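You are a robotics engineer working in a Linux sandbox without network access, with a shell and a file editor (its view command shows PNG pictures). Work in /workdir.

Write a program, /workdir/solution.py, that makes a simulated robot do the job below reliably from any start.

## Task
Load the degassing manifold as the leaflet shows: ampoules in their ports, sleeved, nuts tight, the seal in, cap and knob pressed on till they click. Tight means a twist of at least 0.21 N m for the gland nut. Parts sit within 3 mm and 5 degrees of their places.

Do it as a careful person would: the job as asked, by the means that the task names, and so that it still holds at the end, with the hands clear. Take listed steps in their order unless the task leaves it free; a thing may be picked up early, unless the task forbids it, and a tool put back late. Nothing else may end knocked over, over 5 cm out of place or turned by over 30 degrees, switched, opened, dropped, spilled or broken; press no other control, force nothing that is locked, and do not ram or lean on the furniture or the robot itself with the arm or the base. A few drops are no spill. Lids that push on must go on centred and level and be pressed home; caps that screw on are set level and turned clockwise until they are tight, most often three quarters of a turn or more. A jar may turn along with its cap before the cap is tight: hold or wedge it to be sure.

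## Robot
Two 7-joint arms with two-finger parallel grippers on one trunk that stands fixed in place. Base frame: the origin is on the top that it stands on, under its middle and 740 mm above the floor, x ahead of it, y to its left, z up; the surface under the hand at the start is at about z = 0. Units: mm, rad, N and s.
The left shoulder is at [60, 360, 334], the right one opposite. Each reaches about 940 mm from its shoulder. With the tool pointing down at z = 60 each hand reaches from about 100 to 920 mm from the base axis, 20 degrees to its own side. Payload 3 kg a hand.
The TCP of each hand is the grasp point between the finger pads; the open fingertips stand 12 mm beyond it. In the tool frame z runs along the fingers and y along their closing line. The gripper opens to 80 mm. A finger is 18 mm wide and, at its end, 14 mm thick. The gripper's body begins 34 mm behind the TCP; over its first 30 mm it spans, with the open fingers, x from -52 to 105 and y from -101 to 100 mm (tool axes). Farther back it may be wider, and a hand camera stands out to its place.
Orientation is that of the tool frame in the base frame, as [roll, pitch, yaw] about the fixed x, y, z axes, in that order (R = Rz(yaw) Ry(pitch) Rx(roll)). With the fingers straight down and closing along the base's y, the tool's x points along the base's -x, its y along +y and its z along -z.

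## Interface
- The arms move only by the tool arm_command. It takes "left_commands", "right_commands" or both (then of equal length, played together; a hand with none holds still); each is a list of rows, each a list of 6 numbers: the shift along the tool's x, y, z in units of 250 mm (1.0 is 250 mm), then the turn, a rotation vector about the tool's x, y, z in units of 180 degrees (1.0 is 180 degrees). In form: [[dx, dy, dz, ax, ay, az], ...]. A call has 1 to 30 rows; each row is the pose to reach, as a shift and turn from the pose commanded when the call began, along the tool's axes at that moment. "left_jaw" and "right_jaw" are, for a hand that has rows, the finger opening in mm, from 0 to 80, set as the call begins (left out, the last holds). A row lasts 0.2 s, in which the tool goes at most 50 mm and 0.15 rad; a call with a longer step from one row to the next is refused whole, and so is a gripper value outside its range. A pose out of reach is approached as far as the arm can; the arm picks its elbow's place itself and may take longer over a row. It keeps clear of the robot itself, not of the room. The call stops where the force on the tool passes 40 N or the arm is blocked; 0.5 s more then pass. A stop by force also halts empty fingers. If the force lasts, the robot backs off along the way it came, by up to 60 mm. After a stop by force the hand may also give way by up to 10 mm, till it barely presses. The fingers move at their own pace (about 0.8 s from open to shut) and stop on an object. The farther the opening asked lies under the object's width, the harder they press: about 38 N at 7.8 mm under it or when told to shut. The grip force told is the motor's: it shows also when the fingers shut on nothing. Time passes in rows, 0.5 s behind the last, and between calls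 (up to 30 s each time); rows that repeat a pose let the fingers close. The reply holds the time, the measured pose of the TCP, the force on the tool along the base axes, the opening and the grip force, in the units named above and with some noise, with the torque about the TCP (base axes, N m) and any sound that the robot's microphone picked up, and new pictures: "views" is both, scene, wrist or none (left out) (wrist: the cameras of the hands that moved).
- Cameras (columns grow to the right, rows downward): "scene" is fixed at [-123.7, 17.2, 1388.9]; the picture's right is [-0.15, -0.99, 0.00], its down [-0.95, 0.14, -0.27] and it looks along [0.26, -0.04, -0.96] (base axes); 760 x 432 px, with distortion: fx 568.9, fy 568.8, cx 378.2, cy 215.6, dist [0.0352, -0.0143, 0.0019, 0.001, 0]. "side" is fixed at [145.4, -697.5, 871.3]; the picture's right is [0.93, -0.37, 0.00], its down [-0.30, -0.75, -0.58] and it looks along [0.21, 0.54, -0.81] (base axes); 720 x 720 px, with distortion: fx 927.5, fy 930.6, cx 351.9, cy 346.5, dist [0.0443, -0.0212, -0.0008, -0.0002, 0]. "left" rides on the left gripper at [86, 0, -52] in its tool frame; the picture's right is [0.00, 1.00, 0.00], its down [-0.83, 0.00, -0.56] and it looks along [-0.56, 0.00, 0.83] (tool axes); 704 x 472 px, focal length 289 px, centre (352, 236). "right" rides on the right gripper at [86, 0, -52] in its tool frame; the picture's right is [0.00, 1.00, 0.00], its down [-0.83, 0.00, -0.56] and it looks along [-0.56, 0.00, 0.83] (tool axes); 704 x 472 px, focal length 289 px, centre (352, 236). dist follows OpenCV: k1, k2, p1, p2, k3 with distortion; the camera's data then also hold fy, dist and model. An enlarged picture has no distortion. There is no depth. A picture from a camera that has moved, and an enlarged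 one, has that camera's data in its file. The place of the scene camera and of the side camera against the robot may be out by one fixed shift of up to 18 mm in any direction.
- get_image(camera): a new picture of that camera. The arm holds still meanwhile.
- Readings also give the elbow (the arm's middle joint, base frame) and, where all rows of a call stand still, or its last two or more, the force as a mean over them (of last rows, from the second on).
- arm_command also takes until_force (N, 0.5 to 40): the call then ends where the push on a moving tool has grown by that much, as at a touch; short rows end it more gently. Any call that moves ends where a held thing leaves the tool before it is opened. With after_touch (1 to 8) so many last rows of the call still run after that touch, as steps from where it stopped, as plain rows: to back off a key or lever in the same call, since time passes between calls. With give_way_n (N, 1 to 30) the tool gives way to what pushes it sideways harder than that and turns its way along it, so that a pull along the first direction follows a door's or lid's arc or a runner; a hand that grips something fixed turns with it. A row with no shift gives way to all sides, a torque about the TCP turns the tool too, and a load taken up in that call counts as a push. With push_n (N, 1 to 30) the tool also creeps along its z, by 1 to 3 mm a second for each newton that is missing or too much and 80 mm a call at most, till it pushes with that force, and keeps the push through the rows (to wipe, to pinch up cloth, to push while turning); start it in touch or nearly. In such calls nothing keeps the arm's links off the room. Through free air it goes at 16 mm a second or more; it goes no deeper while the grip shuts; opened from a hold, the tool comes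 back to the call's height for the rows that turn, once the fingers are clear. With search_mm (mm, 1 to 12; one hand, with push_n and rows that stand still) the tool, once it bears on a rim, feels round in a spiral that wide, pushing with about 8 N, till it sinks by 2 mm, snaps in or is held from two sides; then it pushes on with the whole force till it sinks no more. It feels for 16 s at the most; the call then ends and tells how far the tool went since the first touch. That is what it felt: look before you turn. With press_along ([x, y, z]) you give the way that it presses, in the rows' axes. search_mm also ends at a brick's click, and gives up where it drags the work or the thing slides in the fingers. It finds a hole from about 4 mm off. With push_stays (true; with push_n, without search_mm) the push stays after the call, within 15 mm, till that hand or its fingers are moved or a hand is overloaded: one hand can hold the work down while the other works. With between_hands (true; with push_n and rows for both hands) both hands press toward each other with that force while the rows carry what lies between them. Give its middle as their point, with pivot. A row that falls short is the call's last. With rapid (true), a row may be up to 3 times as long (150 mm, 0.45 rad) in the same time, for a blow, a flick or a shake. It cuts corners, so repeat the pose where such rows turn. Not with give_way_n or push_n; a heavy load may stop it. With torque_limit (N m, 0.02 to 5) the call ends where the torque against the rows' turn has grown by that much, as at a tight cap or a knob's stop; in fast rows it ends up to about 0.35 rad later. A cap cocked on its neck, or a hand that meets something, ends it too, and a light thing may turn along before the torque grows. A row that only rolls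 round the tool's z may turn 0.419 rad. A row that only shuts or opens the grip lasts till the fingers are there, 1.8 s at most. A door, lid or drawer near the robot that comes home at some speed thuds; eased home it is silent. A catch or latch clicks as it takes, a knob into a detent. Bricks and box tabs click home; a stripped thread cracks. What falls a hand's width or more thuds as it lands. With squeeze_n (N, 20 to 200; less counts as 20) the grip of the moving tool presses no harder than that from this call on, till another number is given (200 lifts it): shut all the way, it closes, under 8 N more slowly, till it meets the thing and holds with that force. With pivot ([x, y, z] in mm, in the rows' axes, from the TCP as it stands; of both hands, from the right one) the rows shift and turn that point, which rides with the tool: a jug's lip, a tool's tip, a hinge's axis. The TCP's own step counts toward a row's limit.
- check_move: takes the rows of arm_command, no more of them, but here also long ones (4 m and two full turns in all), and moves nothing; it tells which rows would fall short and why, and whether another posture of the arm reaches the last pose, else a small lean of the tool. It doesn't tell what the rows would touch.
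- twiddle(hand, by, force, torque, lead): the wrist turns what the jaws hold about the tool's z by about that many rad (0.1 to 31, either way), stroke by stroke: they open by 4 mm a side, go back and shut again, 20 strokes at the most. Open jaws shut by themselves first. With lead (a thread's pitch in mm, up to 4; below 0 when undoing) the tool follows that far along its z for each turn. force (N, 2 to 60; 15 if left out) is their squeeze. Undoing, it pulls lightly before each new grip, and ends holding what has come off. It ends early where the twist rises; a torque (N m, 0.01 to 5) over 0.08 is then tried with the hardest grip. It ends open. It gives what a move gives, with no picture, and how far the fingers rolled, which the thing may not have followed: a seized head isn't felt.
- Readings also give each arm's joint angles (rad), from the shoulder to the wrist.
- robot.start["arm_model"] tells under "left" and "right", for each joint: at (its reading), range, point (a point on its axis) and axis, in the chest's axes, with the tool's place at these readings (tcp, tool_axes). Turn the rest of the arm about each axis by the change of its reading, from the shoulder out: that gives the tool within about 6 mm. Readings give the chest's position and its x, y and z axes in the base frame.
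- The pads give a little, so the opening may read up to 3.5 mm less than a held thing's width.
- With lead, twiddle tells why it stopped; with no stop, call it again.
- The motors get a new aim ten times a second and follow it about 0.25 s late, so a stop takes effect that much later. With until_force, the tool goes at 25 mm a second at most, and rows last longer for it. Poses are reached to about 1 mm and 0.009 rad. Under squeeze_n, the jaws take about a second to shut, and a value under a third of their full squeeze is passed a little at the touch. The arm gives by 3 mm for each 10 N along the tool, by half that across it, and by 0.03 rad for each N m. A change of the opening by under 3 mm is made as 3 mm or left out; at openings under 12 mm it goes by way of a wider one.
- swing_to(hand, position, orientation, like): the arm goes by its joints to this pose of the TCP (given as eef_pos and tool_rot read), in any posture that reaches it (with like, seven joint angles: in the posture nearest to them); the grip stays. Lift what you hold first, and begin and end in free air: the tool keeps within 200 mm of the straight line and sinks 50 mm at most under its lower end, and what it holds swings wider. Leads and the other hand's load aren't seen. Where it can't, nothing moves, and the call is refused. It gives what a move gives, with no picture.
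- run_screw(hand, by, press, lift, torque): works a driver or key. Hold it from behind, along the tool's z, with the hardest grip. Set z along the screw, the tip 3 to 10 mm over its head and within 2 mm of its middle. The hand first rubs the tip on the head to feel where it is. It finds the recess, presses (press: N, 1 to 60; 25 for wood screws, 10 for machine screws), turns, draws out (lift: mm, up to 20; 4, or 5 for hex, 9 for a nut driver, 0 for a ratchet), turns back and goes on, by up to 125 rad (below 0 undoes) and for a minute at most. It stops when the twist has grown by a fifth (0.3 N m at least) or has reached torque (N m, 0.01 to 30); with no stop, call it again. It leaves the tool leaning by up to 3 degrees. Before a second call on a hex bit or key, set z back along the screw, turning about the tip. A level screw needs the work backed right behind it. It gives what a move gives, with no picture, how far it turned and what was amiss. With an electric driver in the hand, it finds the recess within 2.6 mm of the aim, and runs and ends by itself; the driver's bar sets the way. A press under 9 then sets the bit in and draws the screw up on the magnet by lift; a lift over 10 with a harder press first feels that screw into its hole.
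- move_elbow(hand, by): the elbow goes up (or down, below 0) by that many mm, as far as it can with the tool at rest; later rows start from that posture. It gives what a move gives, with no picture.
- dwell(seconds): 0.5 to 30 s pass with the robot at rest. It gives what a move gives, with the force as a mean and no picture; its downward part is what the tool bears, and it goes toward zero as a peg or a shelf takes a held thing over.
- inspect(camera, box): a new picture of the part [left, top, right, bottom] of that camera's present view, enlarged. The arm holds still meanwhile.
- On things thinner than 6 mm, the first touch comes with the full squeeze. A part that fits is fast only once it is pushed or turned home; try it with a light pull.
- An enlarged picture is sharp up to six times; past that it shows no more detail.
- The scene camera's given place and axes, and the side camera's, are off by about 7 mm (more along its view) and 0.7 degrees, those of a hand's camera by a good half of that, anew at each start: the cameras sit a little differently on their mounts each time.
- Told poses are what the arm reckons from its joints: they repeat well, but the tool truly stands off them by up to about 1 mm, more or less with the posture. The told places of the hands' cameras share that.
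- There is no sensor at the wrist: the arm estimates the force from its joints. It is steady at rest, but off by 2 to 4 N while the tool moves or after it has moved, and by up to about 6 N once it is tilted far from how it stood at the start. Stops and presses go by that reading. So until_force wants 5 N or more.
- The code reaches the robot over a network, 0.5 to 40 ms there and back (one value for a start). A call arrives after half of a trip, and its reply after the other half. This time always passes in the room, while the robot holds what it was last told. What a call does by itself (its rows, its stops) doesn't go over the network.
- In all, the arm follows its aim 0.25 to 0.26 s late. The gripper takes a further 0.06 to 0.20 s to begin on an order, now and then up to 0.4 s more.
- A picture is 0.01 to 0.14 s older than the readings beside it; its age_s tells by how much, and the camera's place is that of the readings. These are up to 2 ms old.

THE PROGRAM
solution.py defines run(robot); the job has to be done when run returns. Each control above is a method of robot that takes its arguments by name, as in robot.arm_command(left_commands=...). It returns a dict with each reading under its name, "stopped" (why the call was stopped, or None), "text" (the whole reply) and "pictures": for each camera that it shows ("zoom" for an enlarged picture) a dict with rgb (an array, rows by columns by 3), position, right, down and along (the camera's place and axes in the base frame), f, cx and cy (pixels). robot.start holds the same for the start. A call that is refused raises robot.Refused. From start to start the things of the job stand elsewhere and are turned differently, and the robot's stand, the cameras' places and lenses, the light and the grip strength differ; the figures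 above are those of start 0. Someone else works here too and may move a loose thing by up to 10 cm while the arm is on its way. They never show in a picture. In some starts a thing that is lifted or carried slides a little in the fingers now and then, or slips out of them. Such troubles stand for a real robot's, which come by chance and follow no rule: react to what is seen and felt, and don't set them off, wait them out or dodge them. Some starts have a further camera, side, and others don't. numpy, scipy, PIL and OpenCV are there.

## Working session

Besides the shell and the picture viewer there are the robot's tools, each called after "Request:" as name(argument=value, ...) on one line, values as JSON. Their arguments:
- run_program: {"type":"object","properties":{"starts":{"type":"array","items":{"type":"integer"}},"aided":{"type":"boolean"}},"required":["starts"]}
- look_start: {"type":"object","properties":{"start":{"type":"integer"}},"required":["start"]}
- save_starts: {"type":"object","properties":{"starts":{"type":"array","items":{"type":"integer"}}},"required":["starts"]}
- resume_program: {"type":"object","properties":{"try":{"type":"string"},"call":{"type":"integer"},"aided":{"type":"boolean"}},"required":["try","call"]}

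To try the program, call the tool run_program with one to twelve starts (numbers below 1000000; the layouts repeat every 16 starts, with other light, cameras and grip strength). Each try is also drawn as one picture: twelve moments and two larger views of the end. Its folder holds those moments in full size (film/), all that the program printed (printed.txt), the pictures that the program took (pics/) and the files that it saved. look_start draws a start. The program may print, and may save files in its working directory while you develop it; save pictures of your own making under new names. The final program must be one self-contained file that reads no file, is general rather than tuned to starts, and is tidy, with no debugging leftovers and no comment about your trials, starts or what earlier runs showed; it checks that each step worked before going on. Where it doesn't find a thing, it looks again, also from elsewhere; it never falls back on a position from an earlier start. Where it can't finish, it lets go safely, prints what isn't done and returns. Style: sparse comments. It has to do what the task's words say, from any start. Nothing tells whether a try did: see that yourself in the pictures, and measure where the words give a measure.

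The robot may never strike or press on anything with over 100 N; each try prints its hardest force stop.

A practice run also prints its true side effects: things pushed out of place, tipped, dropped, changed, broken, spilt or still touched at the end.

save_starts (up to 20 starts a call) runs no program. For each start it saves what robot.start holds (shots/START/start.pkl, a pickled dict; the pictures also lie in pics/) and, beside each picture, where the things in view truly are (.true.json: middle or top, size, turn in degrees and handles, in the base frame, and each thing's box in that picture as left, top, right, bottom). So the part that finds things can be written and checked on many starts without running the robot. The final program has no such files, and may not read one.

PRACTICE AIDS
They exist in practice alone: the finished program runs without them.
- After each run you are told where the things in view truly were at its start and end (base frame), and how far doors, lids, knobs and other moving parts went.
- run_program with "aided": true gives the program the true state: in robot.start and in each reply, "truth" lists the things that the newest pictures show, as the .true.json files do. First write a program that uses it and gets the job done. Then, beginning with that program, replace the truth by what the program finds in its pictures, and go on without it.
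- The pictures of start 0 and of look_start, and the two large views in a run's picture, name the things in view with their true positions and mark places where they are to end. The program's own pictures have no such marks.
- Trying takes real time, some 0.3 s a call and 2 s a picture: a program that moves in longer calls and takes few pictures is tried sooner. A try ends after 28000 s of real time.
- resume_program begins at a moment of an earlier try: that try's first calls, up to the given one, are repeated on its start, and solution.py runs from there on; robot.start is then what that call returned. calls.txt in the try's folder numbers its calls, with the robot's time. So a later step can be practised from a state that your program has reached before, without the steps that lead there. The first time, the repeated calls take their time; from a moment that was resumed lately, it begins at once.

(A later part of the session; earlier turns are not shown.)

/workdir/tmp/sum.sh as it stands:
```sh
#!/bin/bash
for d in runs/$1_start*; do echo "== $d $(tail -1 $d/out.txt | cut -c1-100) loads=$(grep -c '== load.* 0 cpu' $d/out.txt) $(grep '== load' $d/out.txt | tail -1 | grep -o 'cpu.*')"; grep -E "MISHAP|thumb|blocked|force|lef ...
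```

Request:
run_program(starts=[138,202,210,217,203,205,212,215,222,224,227,230])

```text
start 138: the program ran to its end; ended at 1041 s after 725 calls; force stops 0; side effects: none; picture: runs/048_start138/film.png
truly, at the start (base frame, mm): green banded ampoule middle [356.0, 179.0, 32.0], turned -90.0 degrees; seal sleeve middle [97.0, 222.0, 6.0], turned 103.0 degrees; red banded ampoule middle [356.0, 263.0, 32.0], turned -90.0 degrees; seal sleeve middle [357.0, 529.0, 6.0], turned 45.0 degrees; yellow banded ampoule middle [356.0, 137.0, 32.0], turned -90.0 degrees; seal sleeve middle [410.0, 415.0, 6.0], turned -24.0 degrees; blue banded ampoule middle [356.0, 221.0, 32.0], turned -90.0 degrees; seal sleeve middle [129.0, 264.0, 6.0], turned -39.0 degrees; port seal middle [153.0, 465.0, 6.0], turned -37.0 degrees; gland nut middle [33.0, -153.0, 12.0], turned -130.0 degrees; gland nut middle [346.0, -84.0, 12.0], turned -67.0 degrees; gland nut middle [186.0, -193.0, 12.0], turned -111.0 degrees; gland nut middle [233.0, -100.0, 12.0], turned 61.0 degrees; port cap middle [419.0, 561.0, 10.0], turned -22.0 degrees; vent knob middle [127.0, 139.0, 9.0], turned -38.0 degrees; manifold leaflet middle [517.0, 115.0, 133.0], turned -94.0 degrees
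truly, at the end (base frame, mm): green banded ampoule middle [236.0, 292.0, 70.0], turned -75.0 degrees; seal sleeve middle [236.0, 230.0, 60.0], turned -176.0 degrees; red banded ampoule middle [236.0, 230.0, 70.0], turned -75.0 degrees; seal sleeve middle [235.0, 168.0, 60.0], turned 0.0 degrees; yellow banded ampoule middle [236.0, 169.0, 70.0], turned -90.0 degrees; seal sleeve middle [235.0, 105.0, 60.0], turned -32.0 degrees; blue banded ampoule middle [235.0, 106.0, 70.0], turned -89.0 degrees; seal sleeve middle [237.0, 292.0, 60.0], turned 85.0 degrees; gland nut middle [236.0, 230.0, 58.0], turned 157.0 degrees; gland nut middle [236.0, 292.0, 58.0], turned 23.0 degrees; gland nut middle [236.0, 168.0, 58.0], turned -18.0 degrees; gland nut middle [235.0, 106.0, 58.0], turned 41.0 degrees; port cap middle [236.0, 354.0, 59.0], turned 53.0 degrees; vent knob middle [235.0, 44.0, 63.0], turned -53.0 degrees

start 202: the program ran to its end; ended at 6293 s after 3628 calls; force stops 0; side effects: none; picture: runs/048_start202/film.png
truly, at the start (base frame, mm): green banded ampoule middle [356.0, 179.0, 32.0], turned -90.0 degrees; seal sleeve middle [97.0, 222.0, 6.0], turned 103.0 degrees; red banded ampoule middle [356.0, 263.0, 32.0], turned -90.0 degrees; seal sleeve middle [357.0, 529.0, 6.0], turned 45.0 degrees; yellow banded ampoule middle [356.0, 137.0, 32.0], turned -90.0 degrees; seal sleeve middle [410.0, 415.0, 6.0], turned -24.0 degrees; blue banded ampoule middle [356.0, 221.0, 32.0], turned -90.0 degrees; seal sleeve middle [129.0, 264.0, 6.0], turned -39.0 degrees; gland nut middle [33.0, -153.0, 12.0], turned -130.0 degrees; gland nut middle [346.0, -84.0, 12.0], turned -67.0 degrees; gland nut middle [186.0, -193.0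, 12.0], turned -111.0 degrees; gland nut middle [233.0, -100.0, 12.0], turned 61.0 degrees; port cap middle [419.0, 561.0, 10.0], turned -22.0 degrees; vent knob middle [127.0, 139.0, 9.0], turned -38.0 degrees; manifold leaflet middle [517.0, 115.0, 133.0], turned -94.0 degrees; ring binder middle [491.0, 800.0, 159.0], turned -90.0 degrees
truly, at the end (base frame, mm): green banded ampoule middle [236.0, 292.0, 70.0], turned -75.0 degrees; red banded ampoule middle [236.0, 231.0, 70.0], turned -90.0 degrees; seal sleeve middle [236.0, 168.0, 60.0], turned 13.0 degrees; yellow banded ampoule middle [236.0, 169.0, 70.0], turned -90.0 degrees; seal sleeve middle [236.0, 106.0, 60.0], turned -26.0 degrees; blue banded ampoule middle [235.0, 107.0, 70.0], turned -90.0 degrees; seal sleeve middle [236.0, 231.0, 60.0], turned -37.0 degrees; port seal middle [243.0, 318.0, 47.0], turned -170.0 degrees; gland nut middle [236.0, 230.0, 58.0], turned 163.0 degrees; gland nut middle [236.0, 292.0, 58.0], turned 23.0 degrees; gland nut middle [236.0, 168.0, 58.0], turned -26.0 degrees; gland nut middle [235.0, 106.0, 58.0], turned 38.0 degrees; port cap middle [419.0, 561.0, 10.0], turned -22.0 degrees; vent knob middle [127.0, 139.0, 9.0], turned -38.0 degrees
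Not done: brown seal, blue cap, orange knob (it cannot find the seal)

start 210: the program ran to its end; ended at 926 s after 645 calls; force stops 0; side effects: none; picture: runs/048_start210/film.png
truly, at the start (base frame, mm): green banded ampoule middle [356.0, 129.0, 32.0], turned -90.0 degrees; seal sleeve middle [361.0, 471.0, 6.0], turned 78.0 degrees; red banded ampoule middle [356.0, 213.0, 32.0], turned -90.0 degrees; seal sleeve middle [135.0, 233.0, 6.0], turned 130.0 degrees; yellow banded ampoule middle [356.0, 87.0, 32.0], turned -90.0 degrees; seal sleeve middle [54.0, 490.0, 6.0], turned -129.0 degrees; blue banded ampoule middle [356.0, 171.0, 32.0], turned -90.0 degrees; seal sleeve middle [57.0, 231.0, 6.0], turned 71.0 degrees; port seal middle [152.0, 437.0, 6.0], turned 121.0 degrees; gland nut middle [450.0, -29.0, 12.0], turned -126.0 degrees; gland nut middle [80.0, 35.0, 12.0], turned 97.0 degrees; gland nut middle [372.0, -188.0, 12.0], turned -119.0 degrees; gland nut middle [199.0, -109.0, 12.0], turned -2.0 degrees; port cap middle [230.0, 418.0, 10.0], turned -135.0 degrees; vent knob middle [59.0, 98.0, 9.0], turned 68.0 degrees; manifold leaflet middle [493.0, 247.0, 133.0], turned -91.0 degrees
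truly, at the end (base frame, mm): green banded ampoule middle [236.0, 243.0, 70.0], turned -75.0 degrees; seal sleeve middle [235.0, 57.0, 60.0], turned 17.0 degrees; red banded ampoule middle [236.0, 181.0, 70.0], turned -43.0 degrees; seal sleeve middle [236.0, 243.0, 60.0], turned -89.0 degrees; yellow banded ampoule middle [236.0, 119.0, 70.0], turned -60.0 degrees; seal sleeve middle [236.0, 181.0, 60.0], turned 81.0 degrees; blue banded ampoule middle [235.0, 57.0, 70.0], turned -45.0 degrees; port seal middle [236.0, 305.0, 60.0], turned 4.0 degrees; gland nut middle [236.0, 243.0, 58.0], turned -123.0 degrees; gland nut middle [236.0, 181.0, 58.0], turned 163.0 degrees; gland nut middle [235.0, 119.0, 58.0], turned -73.0 degrees; gland nut middle [235.0, 57.0, 58.0], turned 10.0 degrees; port cap middle [236.0, 305.0, 59.0], turned -83.0 degrees; vent knob middle [235.0, -5.0, 63.0], turned -82.0 degrees

start 217: the program ran to its end; ended at 852 s after 609 calls; force stops 0; side effects: none; picture: runs/048_start217/film.png
truly, at the start (base frame, mm): green banded ampoule middle [406.0, 229.0, 32.0], turned -90.0 degrees; seal sleeve middle [403.0, 409.0, 6.0], turned 139.0 degrees; red banded ampoule middle [406.0, 313.0, 32.0], turned -90.0 degrees; seal sleeve middle [392.0, 503.0, 6.0], turned 101.0 degrees; yellow banded ampoule middle [406.0, 187.0, 32.0], turned -90.0 degrees; seal sleeve middle [274.0, 518.0, 6.0], turned -146.0 degrees; blue banded ampoule middle [406.0, 271.0, 32.0], turned -90.0 degrees; seal sleeve middle [471.0, 558.0, 6.0], turned 30.0 degrees; port seal middle [259.0, 596.0, 6.0], turned 83.0 degrees; gland nut middle [242.0, -36.0, 12.0], turned 6.0 degrees; gland nut middle [327.0, -118.0, 12.0],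 turned 29.0 degrees; gland nut middle [393.0, -20.0, 12.0], turned -163.0 degrees; gland nut middle [149.0, -7.0, 12.0], turned -12.0 degrees; port cap middle [111.0, 246.0, 10.0], turned -121.0 degrees; vent knob middle [418.0, 101.0, 9.0], turned 46.0 degrees; manifold leaflet middle [571.0, 230.0, 133.0], turned -93.0 degrees
truly, at the end (base frame, mm): green banded ampoule middle [286.0, 342.0, 70.0], turned -75.0 degrees; seal sleeve middle [286.0, 218.0, 60.0], turned 86.0 degrees; red banded ampoule middle [286.0, 280.0, 70.0], turned -75.0 degrees; seal sleeve middle [285.0, 156.0, 60.0], turned 78.0 degrees; yellow banded ampoule middle [286.0, 218.0, 70.0], turned -91.0 degrees; seal sleeve middle [286.0, 342.0, 60.0], turned 146.0 degrees; blue banded ampoule middle [285.0, 156.0, 70.0], turned -90.0 degrees; seal sleeve middle [286.0, 280.0, 60.0], turned -2.0 degrees; port seal middle [287.0, 403.0, 60.0], turned -66.0 degrees; gland nut middle [286.0, 279.0, 58.0], turned 38.0 degrees; gland nut middle [285.0, 155.0, 58.0], turned 57.0 degrees; gland nut middle [286.0, 341.0, 58.0], turned -125.0 degrees; gland nut middle [285.0, 217.0, 58.0], turned -26.0 degrees; port cap middle [287.0, 403.0, 59.0], turned 96.0 degrees; vent knob middle [285.0, 93.0, 63.0], turned 121.0 degrees

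start 203: the program ran to its end; ended at 654 s after 502 calls; force stops 0; side effects: none; picture: runs/048_start203/film.png
truly, at the start (base frame, mm): green banded ampoule middle [456.0, -21.0, 32.0], turned -90.0 degrees; seal sleeve middle [149.0, 163.0, 6.0], turned 148.0 degrees; red banded ampoule middle [456.0, 63.0, 32.0], turned -90.0 degrees; seal sleeve middle [250.0, 151.0, 6.0], turned -32.0 degrees; yellow banded ampoule middle [456.0, -63.0, 32.0], turned -90.0 degrees; seal sleeve middle [434.0, 186.0, 6.0], turned 126.0 degrees; blue banded ampoule middle [456.0, 21.0, 32.0], turned -90.0 degrees; seal sleeve middle [290.0, 283.0, 6.0], turned -124.0 degrees; port seal middle [228.0, 68.0, 6.0], turned 76.0 degrees; gland nut middle [322.0, -251.0, 12.0], turned -166.0 degrees; gland nut middle [231.0, -146.0, 12.0], turned -58.0 degrees; gland nut middle [218.0, -227.0, 12.0], turned 111.0 degrees; gland nut middle [425.0, -233.0, 12.0], turned -148.0 degrees; port cap middle [426.0, 370.0, 10.0], turned -168.0 degrees; vent knob middle [397.0, -420.0, 9.0], turned 133.0 degrees; manifold leaflet middle [603.0, -20.0, 133.0], turned -96.0 degrees
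truly, at the end (base frame, mm): green banded ampoule middle [335.0, 94.0, 70.0], turned -60.0 degrees; seal sleeve middle [335.0, -30.0, 60.0], turned 146.0 degrees; red banded ampoule middle [335.0, 32.0, 70.0], turned -60.0 degrees; seal sleeve middle [334.0, -91.0, 60.0], turned -45.0 degrees; yellow banded ampoule middle [335.0, -30.0, 70.0], turned -60.0 degrees; seal sleeve middle [335.0, 32.0, 60.0], turned 109.0 degrees; blue banded ampoule middle [335.0, -92.0, 70.0], turned -120.0 degrees; seal sleeve middle [336.0, 94.0, 60.0], turned -140.0 degrees; port seal middle [336.0, 156.0, 60.0], turned 90.0 degrees; gland nut middle [335.0, 32.0, 58.0], turned -167.0 degrees; gland nut middle [334.0, -92.0, 58.0], turned -6.0 degrees; gland nut middle [335.0, -30.0, 58.0], turned 96.0 degrees; gland nut middle [336.0, 94.0, 58.0], turned -179.0 degrees; port cap middle [336.0, 156.0, 59.0], turned -169.0 degrees; vent knob middle [334.0, -154.0, 63.0], turned -152.0 degrees

start 205: the program ran to its end; ended at 655 s after 500 calls; force stops 0; side effects: none; picture: runs/048_start205/film.png
truly, at the start (base frame, mm): green banded ampoule middle [456.0, -21.0, 32.0], turned -90.0 degrees; seal sleeve middle [419.0, 129.0, 6.0], turned -91.0 degrees; red banded ampoule middle [456.0, 63.0, 32.0], turned -90.0 degrees; seal sleeve middle [135.0, 162.0, 6.0], turned -90.0 degrees; yellow banded ampoule middle [456.0, -63.0, 32.0], turned -90.0 degrees; seal sleeve middle [202.0, 149.0, 6.0], turned 40.0 degrees; blue banded ampoule middle [456.0, 21.0, 32.0], turned -90.0 degrees; seal sleeve middle [315.0, 252.0, 6.0], turned -175.0 degrees; port seal middle [474.0, 353.0, 6.0], turned -28.0 degrees; gland nut middle [363.0, -268.0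, 12.0], turned 135.0 degrees; gland nut middle [173.0, -91.0, 12.0], turned 75.0 degrees; gland nut middle [444.0, -207.0, 12.0], turned 177.0 degrees; gland nut middle [143.0, -176.0, 12.0], turned 41.0 degrees; port cap middle [177.0, -21.0, 10.0], turned 81.0 degrees; vent knob middle [222.0, -176.0, 9.0], turned 48.0 degrees; manifold leaflet middle [618.0, 72.0, 133.0], turned -93.0 degrees
truly, at the end (base frame, mm): green banded ampoule middle [336.0, 93.0, 70.0], turned -60.0 degrees; seal sleeve middle [336.0, 31.0, 60.0], turned -120.0 degrees; red banded ampoule middle [336.0, 31.0, 70.0], turned -61.0 degrees; seal sleeve middle [336.0, -93.0, 60.0], turned -106.0 degrees; yellow banded ampoule middle [336.0, -30.0, 70.0], turned -75.0 degrees; seal sleeve middle [336.0, -31.0, 60.0], turned 39.0 degrees; blue banded ampoule middle [336.0, -93.0, 70.0], turned -120.0 degrees; seal sleeve middle [336.0, 93.0, 60.0], turned 154.0 degrees; port seal middle [336.0, 155.0, 60.0], turned -24.0 degrees; gland nut middle [336.0, 31.0, 58.0], turned 86.0 degrees; gland nut middle [335.0, -93.0, 58.0], turned 75.0 degrees; gland nut middle [336.0, 93.0, 58.0], turned 172.0 degrees; gland nut middle [335.0, -31.0, 58.0], turned 41.0 degrees; port cap middle [336.0, 155.0, 59.0], turned 66.0 degrees; vent knob middle [335.0, -155.0, 63.0], turned 63.0 degrees

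start 212: the program ran to its end; ended at 764 s after 562 calls; force stops 0; side effects: none; picture: runs/048_start212/film.png
truly, at the start (base frame, mm): green banded ampoule middle [456.0, -21.0, 32.0], turned -90.0 degrees; seal sleeve middle [205.0, -4.0, 6.0], turned -144.0 degrees; red banded ampoule middle [456.0, 63.0, 32.0], turned -90.0 degrees; seal sleeve middle [449.0, 374.0, 6.0], turned -94.0 degrees; yellow banded ampoule middle [456.0, -63.0, 32.0], turned -90.0 degrees; seal sleeve middle [370.0, 381.0, 6.0], turned -37.0 degrees; blue banded ampoule middle [456.0, 21.0, 32.0], turned -90.0 degrees; seal sleeve middle [256.0, 311.0, 6.0], turned 21.0 degrees; port seal middle [289.0, 387.0, 6.0], turned 9.0 degrees; gland nut middle [421.0, -278.0, 12.0], turned 176.0 degrees; gland nut middle [496.0, -90.0, 12.0], turned 94.0 degrees; gland nut middle [284.0, -298.0, 12.0], turned -179.0 degrees; gland nut middle [303.0, -429.0, 12.0], turned -165.0 degrees; port cap middle [150.0, 85.0, 10.0], turned 163.0 degrees; vent knob middle [213.0, -303.0, 9.0], turned 145.0 degrees; manifold leaflet middle [630.0, 0.0, 133.0], turned -90.0 degrees
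truly, at the end (base frame, mm): green banded ampoule middle [336.0, 94.0, 70.0], turned -75.0 degrees; seal sleeve middle [336.0, -30.0, 60.0], turned -146.0 degrees; red banded ampoule middle [336.0, 32.0, 70.0], turned -76.0 degrees; seal sleeve middle [335.0, -92.0, 60.0], turned -155.0 degrees; yellow banded ampoule middle [335.0, -30.0, 70.0], turned -90.0 degrees; seal sleeve middle [336.0, 33.0, 60.0], turned -82.0 degrees; blue banded ampoule middle [335.0, -92.0, 70.0], turned -105.0 degrees; seal sleeve middle [336.0, 94.0, 60.0], turned -10.0 degrees; port seal middle [336.0, 156.0, 60.0], turned -21.0 degrees; gland nut middle [335.0, 32.0, 58.0], turned 130.0 degrees; gland nut middle [335.0, -92.0, 58.0], turned 35.0 degrees; gland nut middle [335.0, 94.0, 58.0], turned -125.0 degrees; gland nut middle [335.0, -30.0, 58.0], turned 127.0 degrees; port cap middle [336.0, 156.0, 59.0], turned 117.0 degrees; vent knob middle [335.0, -154.0, 63.0], turned 92.0 degrees

start 215: the program ran to its end; ended at 838 s after 593 calls; force stops 0; side effects: none; picture: runs/048_start215/film.png
truly, at the start (base frame, mm): green banded ampoule middle [456.0, -221.0, 32.0], turned -90.0 degrees; seal sleeve middle [474.0, 115.0, 6.0], turned 21.0 degrees; red banded ampoule middle [456.0, -137.0, 32.0], turned -90.0 degrees; seal sleeve middle [177.0, 104.0, 6.0], turned 142.0 degrees; yellow banded ampoule middle [456.0, -263.0, 32.0], turned -90.0 degrees; seal sleeve middle [549.0, 48.0, 6.0], turned 2.0 degrees; blue banded ampoule middle [456.0, -179.0, 32.0], turned -90.0 degrees; seal sleeve middle [137.0, -134.0, 6.0], turned -122.0 degrees; port seal middle [364.0, 100.0, 6.0], turned 20.0 degrees; gland nut middle [453.0, -361.0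, 12.0], turned 151.0 degrees; gland nut middle [154.0, -484.0, 12.0], turned 31.0 degrees; gland nut middle [309.0, -475.0, 12.0], turned -77.0 degrees; gland nut middle [208.0, -254.0, 12.0], turned 103.0 degrees; port cap middle [203.0, -79.0, 10.0], turned 162.0 degrees; vent knob middle [287.0, -540.0, 9.0], turned -168.0 degrees; manifold leaflet middle [626.0, -253.0, 133.0], turned -90.0 degrees
truly, at the end (base frame, mm): green banded ampoule middle [337.0, -107.0, 70.0], turned -105.0 degrees; seal sleeve middle [336.0, -169.0, 60.0], turned -25.0 degrees; red banded ampoule middle [337.0, -169.0, 70.0], turned -90.0 degrees; seal sleeve middle [336.0, -293.0, 60.0], turned 66.0 degrees; yellow banded ampoule middle [336.0, -231.0, 70.0], turned -90.0 degrees; seal sleeve middle [337.0, -107.0, 60.0], turned -61.0 degrees; blue banded ampoule middle [336.0, -293.0, 70.0], turned -105.0 degrees; seal sleeve middle [336.0, -231.0, 60.0], turned -108.0 degrees; port seal middle [337.0, -45.0, 60.0], turned -10.0 degrees; gland nut middle [336.0, -230.0, 58.0], turned 168.0 degrees; gland nut middle [336.0, -168.0, 58.0], turned -71.0 degrees; gland nut middle [336.0, -292.0, 58.0], turned 11.0 degrees; gland nut middle [336.0, -106.0, 58.0], turned 103.0 degrees; port cap middle [336.0, -44.0, 59.0], turned 162.0 degrees; vent knob middle [336.0, -354.0, 63.0], turned -11.0 degrees

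start 222: the program ran to its end; ended at 841 s after 607 calls; force stops 0; side effects: none; picture: runs/048_start222/film.png
truly, at the start (base frame, mm): green banded ampoule middle [456.0, -221.0, 32.0], turned -90.0 degrees; seal sleeve middle [399.0, 171.0, 6.0], turned 142.0 degrees; red banded ampoule middle [456.0, -137.0, 32.0], turned -90.0 degrees; seal sleeve middle [227.0, 79.0, 6.0], turned -150.0 degrees; yellow banded ampoule middle [456.0, -263.0, 32.0], turned -90.0 degrees; seal sleeve middle [423.0, -141.0, 6.0], turned 85.0 degrees; blue banded ampoule middle [456.0, -179.0, 32.0], turned -90.0 degrees; seal sleeve middle [499.0, 83.0, 6.0], turned 108.0 degrees; port seal middle [457.0, 36.0, 6.0], turned 146.0 degrees; gland nut middle [231.0, -605.0, 12.0], turned 131.0 degrees; gland nut middle [209.0, -302.0, 12.0], turned -171.0 degrees; gland nut middle [483.0, -376.0, 12.0], turned -23.0 degrees; gland nut middle [254.0, -463.0, 12.0], turned 17.0 degrees; port cap middle [156.0, -24.0, 10.0], turned 44.0 degrees; vent knob middle [390.0, -536.0, 9.0], turned -2.0 degrees; manifold leaflet middle [630.0, -200.0, 133.0], turned -90.0 degrees
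truly, at the end (base frame, mm): green banded ampoule middle [335.0, -107.0, 70.0], turned -60.0 degrees; seal sleeve middle [335.0, -231.0, 60.0], turned 81.0 degrees; red banded ampoule middle [335.0, -169.0, 70.0], turned -90.0 degrees; seal sleeve middle [335.0, -292.0, 60.0], turned -165.0 degrees; yellow banded ampoule middle [335.0, -231.0, 70.0], turned -90.0 degrees; seal sleeve middle [335.0, -169.0, 60.0], turned 130.0 degrees; blue banded ampoule middle [335.0, -292.0, 70.0], turned -105.0 degrees; seal sleeve middle [335.0, -106.0, 60.0], turned 62.0 degrees; port seal middle [336.0, -45.0, 60.0], turned 113.0 degrees; gland nut middle [335.0, -168.0, 58.0], turned -160.0 degrees; gland nut middle [335.0, -106.0, 58.0], turned 140.0 degrees; gland nut middle [335.0, -230.0, 58.0], turned -28.0 degrees; gland nut middle [335.0, -292.0, 58.0], turned -21.0 degrees; port cap middle [336.0, -44.0, 59.0], turned 45.0 degrees; vent knob middle [335.0, -354.0, 63.0], turned -44.0 degrees

start 224: the program ran to its end; ended at 839 s after 602 calls; force stops 4, the hardest at 40 N; side effects: none; picture: runs/048_start224/film.png
truly, at the start (base frame, mm): green banded ampoule middle [406.0, -71.0, 32.0], turned -90.0 degrees; seal sleeve middle [399.0, 142.0, 6.0], turned 104.0 degrees; red banded ampoule middle [406.0, 13.0, 32.0], turned -90.0 degrees; seal sleeve middle [222.0, 292.0, 6.0], turned -76.0 degrees; yellow banded ampoule middle [406.0, -113.0, 32.0], turned -90.0 degrees; seal sleeve middle [135.0, 35.0, 6.0], turned 139.0 degrees; blue banded ampoule middle [406.0, -29.0, 32.0], turned -90.0 degrees; seal sleeve middle [189.0, 58.0, 6.0], turned -50.0 degrees; port seal middle [415.0, 210.0, 6.0], turned 34.0 degrees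; gland nut middle [428.0, -276.0, 12.0], turned -55.0 degrees; gland nut middle [392.0, -481.0, 12.0], turned 8.0 degrees; gland nut middle [217.0, -303.0, 12.0], turned -93.0 degrees; gland nut middle [396.0, -214.0, 12.0], turned -5.0 degrees; port cap middle [536.0, 238.0, 10.0], turned -112.0 degrees; vent knob middle [187.0, -143.0, 9.0], turned 158.0 degrees; manifold leaflet middle [570.0, -43.0, 133.0], turned -91.0 degrees
truly, at the end (base frame, mm): green banded ampoule middle [286.0, 45.0, 70.0], turned -120.0 degrees; seal sleeve middle [286.0, 46.0, 60.0], turned 72.0 degrees; red banded ampoule middle [285.0, -16.0, 70.0], turned -120.0 degrees; seal sleeve middle [286.0, -16.0, 60.0], turned -77.0 degrees; yellow banded ampoule middle [285.0, -78.0, 70.0], turned -120.0 degrees; seal sleeve middle [285.0, -140.0, 60.0], turned 153.0 degrees; blue banded ampoule middle [285.0, -140.0, 70.0], turned -120.0 degrees; seal sleeve middle [285.0, -78.0, 60.0], turned -76.0 degrees; port seal middle [286.0, 108.0, 60.0], turned 34.0 degrees; gland nut middle [285.0, -17.0, 58.0], turned -91.0 degrees; gland nut middle [285.0, -141.0, 58.0], turned 48.0 degrees; gland nut middle [285.0, -79.0, 58.0], turned -93.0 degrees; gland nut middle [285.0, 45.0, 58.0], turned -27.0 degrees; port cap middle [286.0, 107.0, 59.0], turned -112.0 degrees; vent knob middle [284.0, -203.0, 63.0], turned 99.0 degrees

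start 227: the program ran to its end; ended at 817 s after 564 calls; force stops 1, the hardest at 40 N; side effects: none; picture: runs/048_start227/film.png
truly, at the start (base frame, mm): green banded ampoule middle [456.0, -21.0, 32.0], turned -90.0 degrees; seal sleeve middle [253.0, 252.0, 6.0], turned 124.0 degrees; red banded ampoule middle [456.0, 63.0, 32.0], turned -90.0 degrees; seal sleeve middle [523.0, 264.0, 6.0], turned -138.0 degrees; yellow banded ampoule middle [456.0, -63.0, 32.0], turned -90.0 degrees; seal sleeve middle [171.0, -35.0, 6.0], turned 100.0 degrees; blue banded ampoule middle [456.0, 21.0, 32.0], turned -90.0 degrees; seal sleeve middle [234.0, 387.0, 6.0], turned 77.0 degrees; port seal middle [344.0, 289.0, 6.0], turned -172.0 degrees; gland nut middle [191.0, -155.0, 12.0], turned -37.0 degrees; gland nut middle [429.0, -193.0, 12.0], turned 25.0 degrees; gland nut middle [246.0, -322.0, 12.0], turned -71.0 degrees; gland nut middle [455.0, -253.0, 12.0], turned -22.0 degrees; port cap middle [494.0, -110.0, 10.0], turned 153.0 degrees; vent knob middle [348.0, -332.0, 9.0], turned -160.0 degrees; manifold leaflet middle [630.0, 0.0, 133.0], turned -90.0 degrees
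truly, at the end (base frame, mm): green banded ampoule middle [336.0, 94.0, 70.0], turned -90.0 degrees; seal sleeve middle [336.0, 94.0, 60.0], turned 123.0 degrees; red banded ampoule middle [336.0, 32.0, 70.0], turned -105.0 degrees; seal sleeve middle [336.0, 32.0, 60.0], turned -71.0 degrees; yellow banded ampoule middle [336.0, -30.0, 70.0], turned -90.0 degrees; seal sleeve middle [336.0, -92.0, 60.0], turned 145.0 degrees; blue banded ampoule middle [336.0, -93.0, 70.0], turned -105.0 degrees; seal sleeve middle [336.0, -30.0, 60.0], turned 137.0 degrees; port seal middle [337.0, 156.0, 60.0], turned -172.0 degrees; gland nut middle [335.0, -30.0, 58.0], turned -52.0 degrees; gland nut middle [336.0, 32.0, 58.0], turned -49.0 degrees; gland nut middle [335.0, -92.0, 58.0], turned -49.0 degrees; gland nut middle [336.0, 94.0, 58.0], turned 22.0 degrees; port cap middle [336.0, 156.0, 59.0], turned -147.0 degrees; vent knob middle [335.0, -154.0, 63.0], turned -144.0 degrees

start 230: the program ran to its end; ended at 720 s after 543 calls; force stops 3, the hardest at 40 N; side effects: none; picture: runs/048_start230/film.png
truly, at the start (base frame, mm): green banded ampoule middle [456.0, -121.0, 32.0], turned -90.0 degrees; seal sleeve middle [490.0, -86.0, 6.0], turned 106.0 degrees; red banded ampoule middle [456.0, -37.0, 32.0], turned -90.0 degrees; seal sleeve middle [270.0, 261.0, 6.0], turned -17.0 degrees; yellow banded ampoule middle [456.0, -163.0, 32.0], turned -90.0 degrees; seal sleeve middle [495.0, -7.0, 6.0], turned 60.0 degrees; blue banded ampoule middle [456.0, -79.0, 32.0], turned -90.0 degrees; seal sleeve middle [195.0, -53.0, 6.0], turned 100.0 degrees; port seal middle [468.0, 73.0, 6.0], turned -46.0 degrees; gland nut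 middle [241.0, -114.0, 12.0], turned 65.0 degrees; gland nut middle [482.0, -324.0, 12.0], turned -4.0 degrees; gland nut middle [421.0, -200.0, 12.0], turned -90.0 degrees; gland nut middle [181.0, -231.0, 12.0], turned -79.0 degrees; port cap middle [463.0, 293.0, 10.0], turned 83.0 degrees; vent knob middle [219.0, -419.0, 9.0], turned 125.0 degrees; ring binder middle [591.0, 500.0, 159.0], turned -90.0 degrees
truly, at the end (base frame, mm): green banded ampoule middle [337.0, -6.0, 70.0], turned -61.0 degrees; seal sleeve middle [336.0, -6.0, 60.0], turned 60.0 degrees; red banded ampoule middle [336.0, -68.0, 70.0], turned -90.0 degrees; seal sleeve middle [335.0, -191.0, 60.0], turned -93.0 degrees; yellow banded ampoule middle [336.0, -129.0, 70.0], turned -90.0 degrees; seal sleeve middle [336.0, -68.0, 60.0], turned 14.0 degrees; blue banded ampoule middle [335.0, -191.0, 70.0], turned -105.0 degrees; seal sleeve middle [336.0, -130.0, 60.0], turned 130.0 degrees; port seal middle [337.0, 57.0, 60.0], turned -29.0 degrees; gland nut middle [336.0, -129.0, 58.0], turned 35.0 degrees; gland nut middle [335.0, -191.0, 58.0], turned -7.0 degrees; gland nut middle [336.0, -67.0, 58.0], turned -77.0 degrees; gland nut middle [336.0, -5.0, 58.0], turned -93.0 degrees; port cap middle [337.0, 57.0, 59.0], turned 80.0 degrees; vent knob middle [335.0, -253.0, 63.0], turned 73.0 degrees
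```

```bash
cd /workdir && grep -n "load seal" runs/048_start202/out.txt | head -3 && awk '/== load seal/{f=1} f' runs/048_start202/out.txt | grep -v "  swing" | head -24 | cut -c1-260; bash tmp/sum.sh 048 | grep -v "stopped in row" | grep -v "cannot find the seal" | cut -c1-200 | head -70
```

```text
302:656 950.9 == load seal brown 155 0 cpu 123.0
311:669 973.4 == load seal brown 155 1 cpu 126.4
437:822 1298.4 == load seal brown 155 2 cpu 240.2
656 950.9 == load seal brown 155 0 cpu 123.0
660 956.9 approach <brown seal [ 436.3 -174.4    0. ] [0. 0. 1.]> <brown seal [ 436.6 -174.9    0. ] [0. 0. 1.]> <right cost 4.5 at [ 437. -175.   72.] z [ 0.  0. -1.] y [-0.97  0.26  0.  ] open 44.0>
665 963.7 picked <brown seal [-0.3 -0.  16.5] [-0.  0. -1.]> 26.3
668 971.9 swing_to ['stopped (right hand): the held thing left the tool; the commanded pose']
669 973.4 MISHAP load 0 the part slipped out of the fingers
669 973.4 == load seal brown 155 1 cpu 126.4
669 973.4 gaze [273.88 356.99  12.  ] 280 [('seal', 'brown')]
672 978.0 gaze [125.   472.95  12.  ] 280 [('seal', 'brown')]
675 981.9 gaze [463.33 352.32  12.  ] 280 [('seal', 'brown')]
678 989.8 gaze [ 22.31 206.25  12.  ] 280 [('seal', 'brown')]
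682 998.1 gaze [-12.4 538.5  12. ] 280 [('seal', 'brown')]
687 1008.4 gaze [570.  500.1  12. ] 280 [('seal', 'brown')]
691 1013.9 gaze [278.57 -62.05  12.  ] 280 [('seal', 'brown')]
695 1020.7 gaze [-110.   280.1   12. ] 280 [('seal', 'brown')]
696 1025.1 gaze [312.14 735.81  12.  ] 280 [('seal', 'brown')]
701 1037.2 gaze [-110.   210.1   12. ] 280 [('seal', 'brown')]
706 1050.5 gaze [473.85 708.56  12.  ] 280 [('seal', 'brown')]
711 1061.1 gaze [ 14.  -99.9  12. ] 280 [('seal', 'brown')]
715 1067.9 gaze [-17.5 740.1  12. ] 280 [('seal', 'brown')]
720 1077.6 gaze [ 474.14 -162.66   12.  ] 280 [('seal', 'brown')]
725 1086.0 gaze [ 317.5  -294.07   12.  ] 280 [('seal', 'brown')]
729 1092.1 gaze [-110.  -319.9   12. ] 280 [('seal', 'brown')]
737 1108.3 gaze [293.57 344.38  12.  ] 215 [('seal', 'brown')]
745 1123.6 gaze [173.33 336.76  12.  ] 215 [('seal', 'brown')]
== runs/048_start138 END loads=15 cpu 95.7
21 23.1 MISHAP calibrate 0 there is no place to look from
75 116.2 MISHAP clear_corners 0 the right arm cannot get there
== runs/048_start202 END loads=13 cpu 1305.0
21 23.3 MISHAP calibrate 0 there is no place to look from
89 163.0 MISHAP clear_corners 0 the right arm cannot get there
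98 178.9 MISHAP clear_corners 1 the right arm cannot get there
570 834.7 MISHAP load 0 the part slipped out of the fingers
668 971.9 swing_to ['stopped (right hand): the held thing left the tool; the commanded pose']
669 973.4 MISHAP load 0 the part slipped out of the fingers
== runs/048_start203 END loads=15 cpu 30.9
== runs/048_start205 END loads=15 cpu 33.1
== runs/048_start210 END loads=15 cpu 92.0
44 58.4 MISHAP clear_corners 0 the part slipped out of the fingers
== runs/048_start212 END loads=15 cpu 55.4
72 109.7 MISHAP clear_corners 0 the knob has been moved
== runs/048_start215 END loads=15 cpu 72.3
== runs/048_start217 END loads=15 cpu 71.4
21 23.7 MISHAP calibrate 0 there is no place to look from
== runs/048_start222 END loads=15 cpu 66.1
75 121.6 MISHAP clear_corners 0 the left arm was held up
601 833.7 thumb -0.09999999999999432 [-0.7, 1.7, 0.9] True
== runs/048_start224 END loads=15 cpu 54.2
297 392.7 MISHAP load 0 the left arm was held up
458 635.3 MISHAP load 0 the part slipped out of the fingers
590 818.7 MISHAP load 0 the knob did not go home
== runs/048_start227 END loads=15 cpu 89.7
== runs/048_start230 END loads=15 cpu 38.4
414 539.3 MISHAP load 0 the nut has been moved
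484 644.9 MISHAP load 0 the part slipped out of the fingers
```

View /workdir/runs/048_start202/film.png

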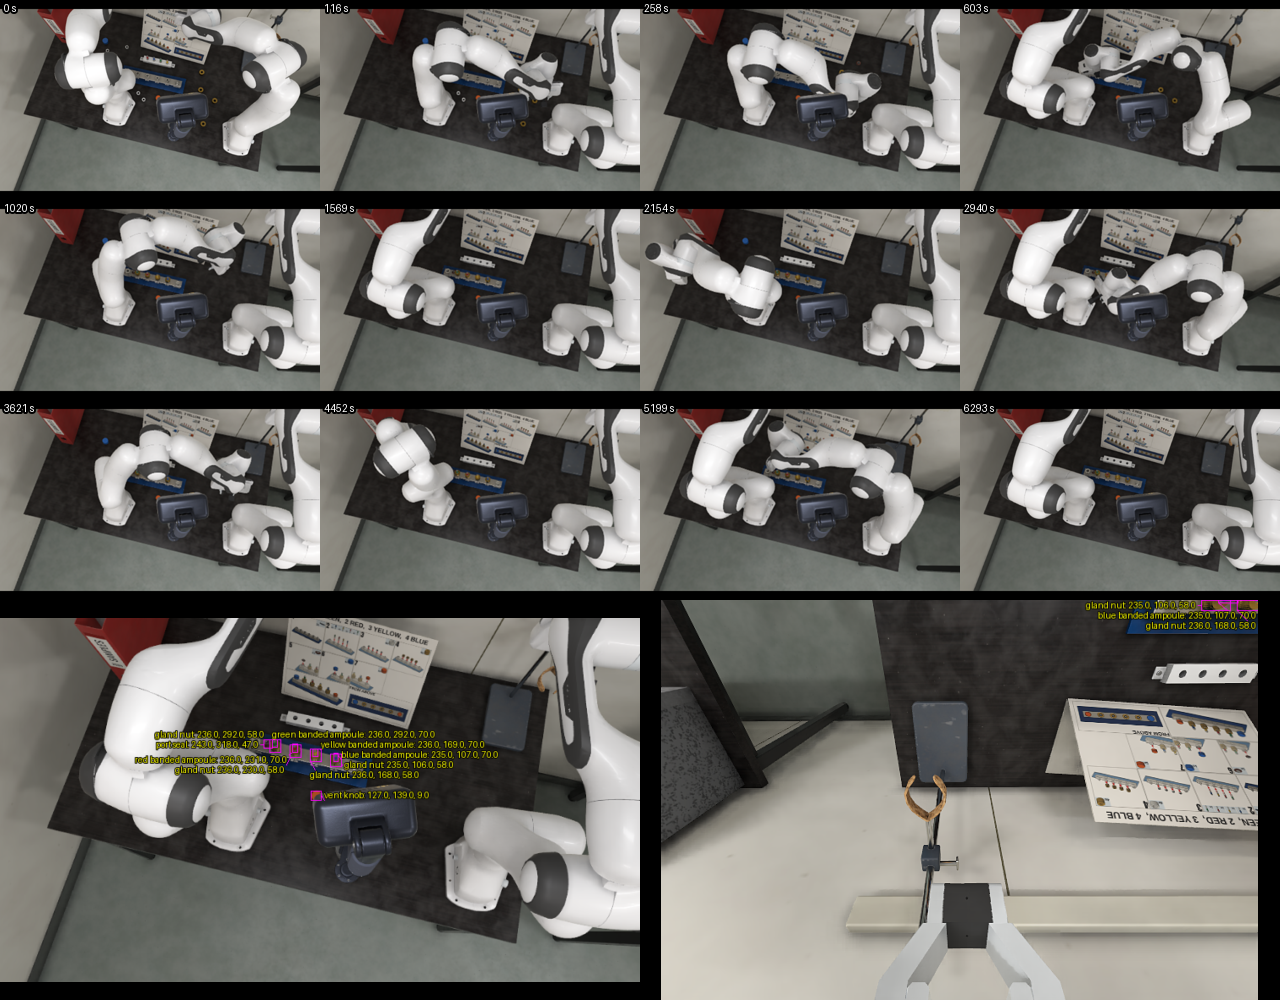

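```bash
cd /workdir && cat tmp/rep.py && cat src/c_view.py
```

```text
import sys,pickle,types,time,os,numpy as np
os.makedirs('/tmp/rep',exist_ok=True); os.chdir('/tmp/rep')
G={}; exec(compile(open('/workdir/solution.py').read(),'solution.py','exec'),G); g=types.SimpleNamespace(**G)
def state(run,n):
    L=pickle.load(open(f'/workdir/runs/{run}/log.pkl','rb')); e=next((e for e in L if e['n']>=n),L[-1])
    class R: start=pickle.load(open(f"/workdir/shots/{int(run.split('start')[1])%16}/start.pkl",'rb')); Refused=Exception; n=t=0
    j=g.Job(R); b=j.bench; b.manifold,b.rack,b.leaflet=e['fix']; b.loose=[g.Part(*p) for p in e['loose']]; b.fitted=[g.Part(*p) for p in e['fitted']]
    for a in j.arms:
        if a.side==e['side']: j.working=a; a.q=e['q']; a.pose=a.aim=e['pose']; a.width=e['width']; a.held=e['held'] and g.Part(*e['held'])
        else: a.q=a.parking.q; a.pose=a.aim=(a.parking.position,a.parking.axes)
    return j
def near(j,x,y): return min(j.bench.loose,key=lambda p:np.hypot(p.middle[0]-x,p.middle[1]-y))
if __name__=='__main__':
  for run,n,x,y in (('045_start66',180,164,384),('045_start82',150,7,250),('045_start138',282,128,264),('045_start138',84,128,264)):
    j=state(run,n); p=near(j,x,y); print(p); W=j.ways_out(p); print(np.round(W[:,:2]).astype(int).tolist())
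    for s in W[:3]:
        t=time.time(); P=sorted(j.drag_plans(p,s),key=lambda p:p.cost); print(s,len(P),P[:2],round(time.time()-t,1))
# Hue and its spread in degrees, and the least saturation.
HUES = {"blue": (215, 22, 0.3), "green": (140, 35, 0.25), "yellow": (47, 14, 0.3), "brass": (46, 18, 0.2),
        "orange": (19, 13, 0.35), "red": (355, 16, 0.35), "brown": (5, 24, 0.16)}


def ramp(value, low, high):
    return np.clip((value - low) / (high - low), 0, 1)


def colour_cast(picture):
    """The colour that white things have in a picture of the whole bench."""
    pixels = np.reshape(picture["rgb"], (-1, 3)).astype(float)
    pixels = pixels[pixels.max(1) < 250]
    white = np.median(pixels[pixels.min(1) > np.percentile(pixels.min(1), 85)], axis=0)
    return white / white.mean()


class View:
    """A hand camera's picture, and where it was taken from."""

    def __init__(self, picture, arm):
        raw = np.asarray(picture["rgb"], np.float32)
        self.rgb = cv2.GaussianBlur(np.float32(np.minimum(raw / arm.cast, 255 / arm.cast.max())), (0, 0), 0.7)
        self.glare = np.float32(raw.min(2) > 222)
        self.f, self.centre = picture["f"], np.array([picture["cx"], picture["cy"]]) - 0.5
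        self.arm, self.tool, self.opening = arm, arm.pose, arm.width
        self.correct(arm.mount)
        self.clear = cv2.erode(1 - self.cover(self.fingers(), 1), np.ones((5, 5)), borderValue=0)
        self.maps = {}

    def correct(self, mount):
        """Takes in the camera's error on its mount: a shift and a turn."""
        tcp, axes = self.tool
        self.position = tcp + axes @ (CAMERA_PLACE + mount[:3])
        self.axes = spin(mount[3:]) @ CAMERA_AXES @ axes.T

    def depth(self, points):
        return (points - self.position) @ self.axes[2]

    def scale(self, points):
        """Pixels to a millimetre."""
        return self.f / np.maximum(self.depth(points), 30)

    def shows_well(self, points, scale=0.55):
        steepness = unit(self.position - points)[..., 2]
        clear = self.read(self.clear, self.project(points)) > 0.9
        return (self.scale(points) * steepness > scale) & (steepness > 0.45) & clear

    def project(self, points):
        local = (points - self.position) @ self.axes.T
        return self.f * local[..., :2] / np.maximum(local[..., 2:], 1) + self.centre

    def read(self, image, pixels):
        """The image's values between its pixels; zero outside."""
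        flat = np.clip(pixels.reshape(-1, 2), -9, 9999).astype(np.float32)
        padded = np.resize(flat, (len(flat) // 1000 + 1, 1000, 2))
        values = cv2.remap(image, padded, None, cv2.INTER_LINEAR).reshape(-1, *image.shape[2:])
        return values[:len(flat)].reshape(pixels.shape[:-1] + image.shape[2:])

    def colour(self, name):
        """How much each pixel looks that colour, from 0 to 1."""
        if name not in self.maps:
            hue, saturation, value = cv2.split(cv2.cvtColor(self.rgb, cv2.COLOR_RGB2HSV))
            saturation = saturation * value / (value + 15)
            if name == "white":
                self.maps[name] = ramp(value / np.percentile(value, 97), 0.4, 0.6) * ramp(saturation, 0.35, 0.25)
            else:
                middle, spread, least = HUES[name]
                off = abs((hue - middle + 180) % 360 - 180)
                self.maps[name] = ramp(off, spread + 4, spread - 4) * ramp(saturation, least - 0.05, least + 0.1)
        return np.float32(self.maps[name])

    def cover(self, solids, margin=0):
        """The part of the picture that convex solids, given by their corners, take up."""
        mask = np.zeros(self.rgb.shape[:2], np.uint8)
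        for corners in solids:
            depth = self.depth(corners)
            ahead, behind = corners[depth > 20], corners[depth <= 20]
            share = (20 - self.depth(behind)) / (self.depth(ahead)[:, None] - self.depth(behind))
            cut = behind + share[..., None] * (ahead[:, None] - behind)
            if len(ahead):
                pixels = self.project(np.vstack([ahead, cut.reshape(-1, 3)]))
                cv2.fillConvexPoly(mask, cv2.convexHull(np.int32(np.round(pixels))), 1)
        return cv2.dilate(mask, np.ones((2 * margin + 1,) * 2)).astype(np.float32)

    def fingers(self):
        half, (tcp, axes) = self.opening / 2, self.tool
        tip = grid([-9.5, 9.5], [half - 1, half + 15], [13, -10])
        root = np.vstack([tip[1::2], grid([-13, 13], [half + 8, half + 34], [-36])])
        palm = grid([-28, 28], [-104, 104], [-33, -40])
        solids = [part * [1, side, 1] for part in (tip, root) for side in (-1, 1)] + [palm]
        return [corners @ axes.T + tcp for corners in solids]

    def hide(self, solids):
        self.clear = self.clear * (1 - self.cover(solids, 2))

    def unhidden(self, edges, solids=()):
        return edges[self.read(self.clear * (1 - self.cover(solids, 2)), self.project(edges[:, :3])) > 0.9]

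    def across(self, edges):
        """Where edge points lie in the picture, and the direction across each edge there."""
        pixels = self.project(edges[..., :3])
        along = unit(self.project(edges[..., :3] + 0.05 * edges[..., 3:]) - pixels + 1e-9)
        return pixels, along[..., ::-1] * [-1, 1]

    def slopes(self, colour):
        if ("slopes", colour) not in self.maps:
            tone = cv2.GaussianBlur(4 * self.colour(colour), (0, 0), 1) if colour else np.sqrt(self.rgb + 10)
            self.maps["slopes", colour] = [np.atleast_3d(cv2.Sobel(tone, -1, k, 1 - k, scale=1 / 8)) for k in (1, 0)]
        return self.maps["slopes", colour]

    def contrast(self, pixels, normals, colour=None):
        """How sharply the picture changes along the normals, beyond what it changes across them.

        With a colour, only edges count that lead out of that colour."""
        dx, dy = (self.read(slope, pixels) for slope in self.slopes(colour))
        nx, ny = normals[..., :1], normals[..., 1:]
        along = -(dx * nx + dy * ny)[..., 0] if colour else np.linalg.norm(dx * nx + dy * ny, axis=-1)
        return np.maximum(along - np.linalg.norm(dx * ny - dy * nx, axis=-1), 0)

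    def edge_maps(self):
        """For each of eight directions, how clear an edge across it lies at or beside each pixel."""
        if "edges" not in self.maps:
            dx, dy = self.slopes(None)
            xx, xy, yy = (dx * dx).sum(2), (dx * dy).sum(2), (dy * dy).sum(2)
            directions = np.float32(ring(1, 0, count=16)[:8])
            along = [abs(xx * c * c + 2 * xy * c * s + yy * s * s) ** 0.5 for c, s, _ in directions]
            self.maps["edges"] = np.zeros((8, *xx.shape), np.float32)
            for k, (c, s, _) in enumerate(directions):
                steps = [np.c_[np.eye(2), [side * c, side * s]] for side in (-1, 1)]
                beside = [cv2.warpAffine(along[k], step, xx.shape[::-1]) for step in steps]
                ridge = ramp(along[k] - along[k - 4], 0.15, 0.6) * (along[k] >= np.maximum(*beside))
                self.maps["edges"][k] = cv2.dilate(ridge, None)
        return self.maps["edges"]

    def support(self, edges, shifts):
        """For the edges shifted by each of the shifts: whether each point is on an edge (1), off (-1) or hidden (0)."""
        maps, normals = self.edge_maps(), self.across(edges)[1]
        direction = np.round(np.arctan2(normals[:, 1], normals[:, 0]) * 8 / np.pi).astype(int) % 8
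        pixels = np.round(self.project(edges[:, :3] + shifts[:, None]))
        x, y = np.clip(pixels, 0, np.array(maps.shape[:0:-1]) - 1).astype(int).T
        return ((2 * maps[direction[:, None], y, x] - 1) * self.clear[y, x]).T

    def nearest_edges(self, edges, reach, colour):
        """For each edge point, the clearest edge within reach (mm) of it: its pixel, normal and weight."""
        pixels, normals = self.across(edges)
        steps = np.linspace(-1, 1, 41)
        offsets = np.maximum(reach * self.scale(edges[:, :3]), 2)[:, None] * steps
        profile = self.contrast(pixels[:, None] + offsets[..., None] * normals[:, None], normals[:, None], colour)
        peak = (profile[:, 1:-1] >= profile[:, :-2]) & (profile[:, 1:-1] > profile[:, 2:])
        merit = peak * np.sqrt(profile[:, 1:-1]) * (1 - 0.6 * steps[1:-1] ** 2)
        best = merit.argmax(1) + 1
        near = np.exp(-((offsets - np.take_along_axis(offsets, best[:, None], 1)) / 0.8) ** 2) * profile ** 2 + 1e-12
        offset = (near * offsets).sum(1) / near.sum(1)
        return pixels + offset[:, None] * normals, normals, ramp(merit.max(1), 0.25, 0.8)


def fit_edges(views, model, values, prior, leeway, reaches, colour=None):
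    """Adjusts values, within about leeway of prior, until the edges model(view, values) are on edges in the views.

    Gives the values and the share of the edges that was found."""
    values = np.array(values, float)
    for reach in reaches:
        found = [view.nearest_edges(model(view, values), reach, colour) for view in views]
        seen = np.concatenate([weight for _, _, weight in found])

        def misses(values):
            points = ((view, model(view, values)[:, :3]) for view in views)
            return np.concatenate([((view.project(p) - pixels) * normals).sum(1) * view.depth(p) / view.f
                                   for (view, p), (pixels, normals, _) in zip(points, found)])

        slopes = np.transpose([misses(values + 0.01 * step) - misses(values) for step in np.diag(leeway)]) / 0.01
        miss, change, noise = misses(values), np.zeros(len(values)), 0.3 * reach
        for _ in range(6):
            weight = seen / (noise ** 2 + (miss + slopes @ change) ** 2) / 10
            change = -np.linalg.solve(slopes.T * weight @ slopes + np.eye(len(values)),
                                      slopes.T @ (weight * miss) + (values - prior) / leeway)
        values = values + change * leeway
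    return values, np.mean(seen * (abs(misses(values)) < 0.6))


def line(a, b, step=4):
    """Points along a straight edge, each with its direction."""
    a, b = np.array(a, float), np.array(b, float)
    points = np.linspace(a, b, int(np.linalg.norm(b - a) / step) + 3)[1:-1]
    return np.c_[points, np.broadcast_to(unit(b - a), points.shape)]


def rim(radius, z, y=0.0, count=36):
    return np.c_[ring(radius, z, y, count), np.cross(UP, ring(1, 0, 0, count))]


def frame(half_x, half_y, z, step=4):
    corners = np.array([[-1, -1, 1], [1, -1, 1], [1, 1, 1], [-1, 1, 1], [-1, -1, 1]]) * [half_x, half_y, z]
    return np.vstack([line(a, b, step) for a, b in zip(corners, corners[1:])])


def moved(edges, axes, shift):
    return np.concatenate([edges[..., :3] @ axes.T + shift, edges[..., 3:] @ axes.T], -1)


def find_pattern(views, pattern, xs, ys, yaws):
    """The pose on the bench that puts points best on their colours (off them, if weighted below 0), and its score."""
    images = {(view, colour): np.dstack([view.colour(colour) * view.clear, view.clear])
              for view in views for colour, _, _ in pattern}

    def fit(poses):
        turns, total = spin(np.outer(poses[:, 2], UP)).transpose(0, 2, 1), 0
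        for colour, points, weight in pattern:
            points = points @ turns + (poses * [1, 1, 0])[:, None]
            on, seen = sum(view.read(images[view, colour], view.project(points)) for view in views).mean(1).T
            total = total + weight * (on + 0.25 * (weight < 0)) / (seen + 0.25)
        return total

    poses = grid(xs, ys, yaws)
    for step in (5, 2):
        poses = poses[fit(poses).argmax()] + grid(*[np.arange(-3, 4) * step] * 3) * [1, 1, 0.006]
    scores = fit(poses)
    return poses[scores.argmax()], scores.max()
```

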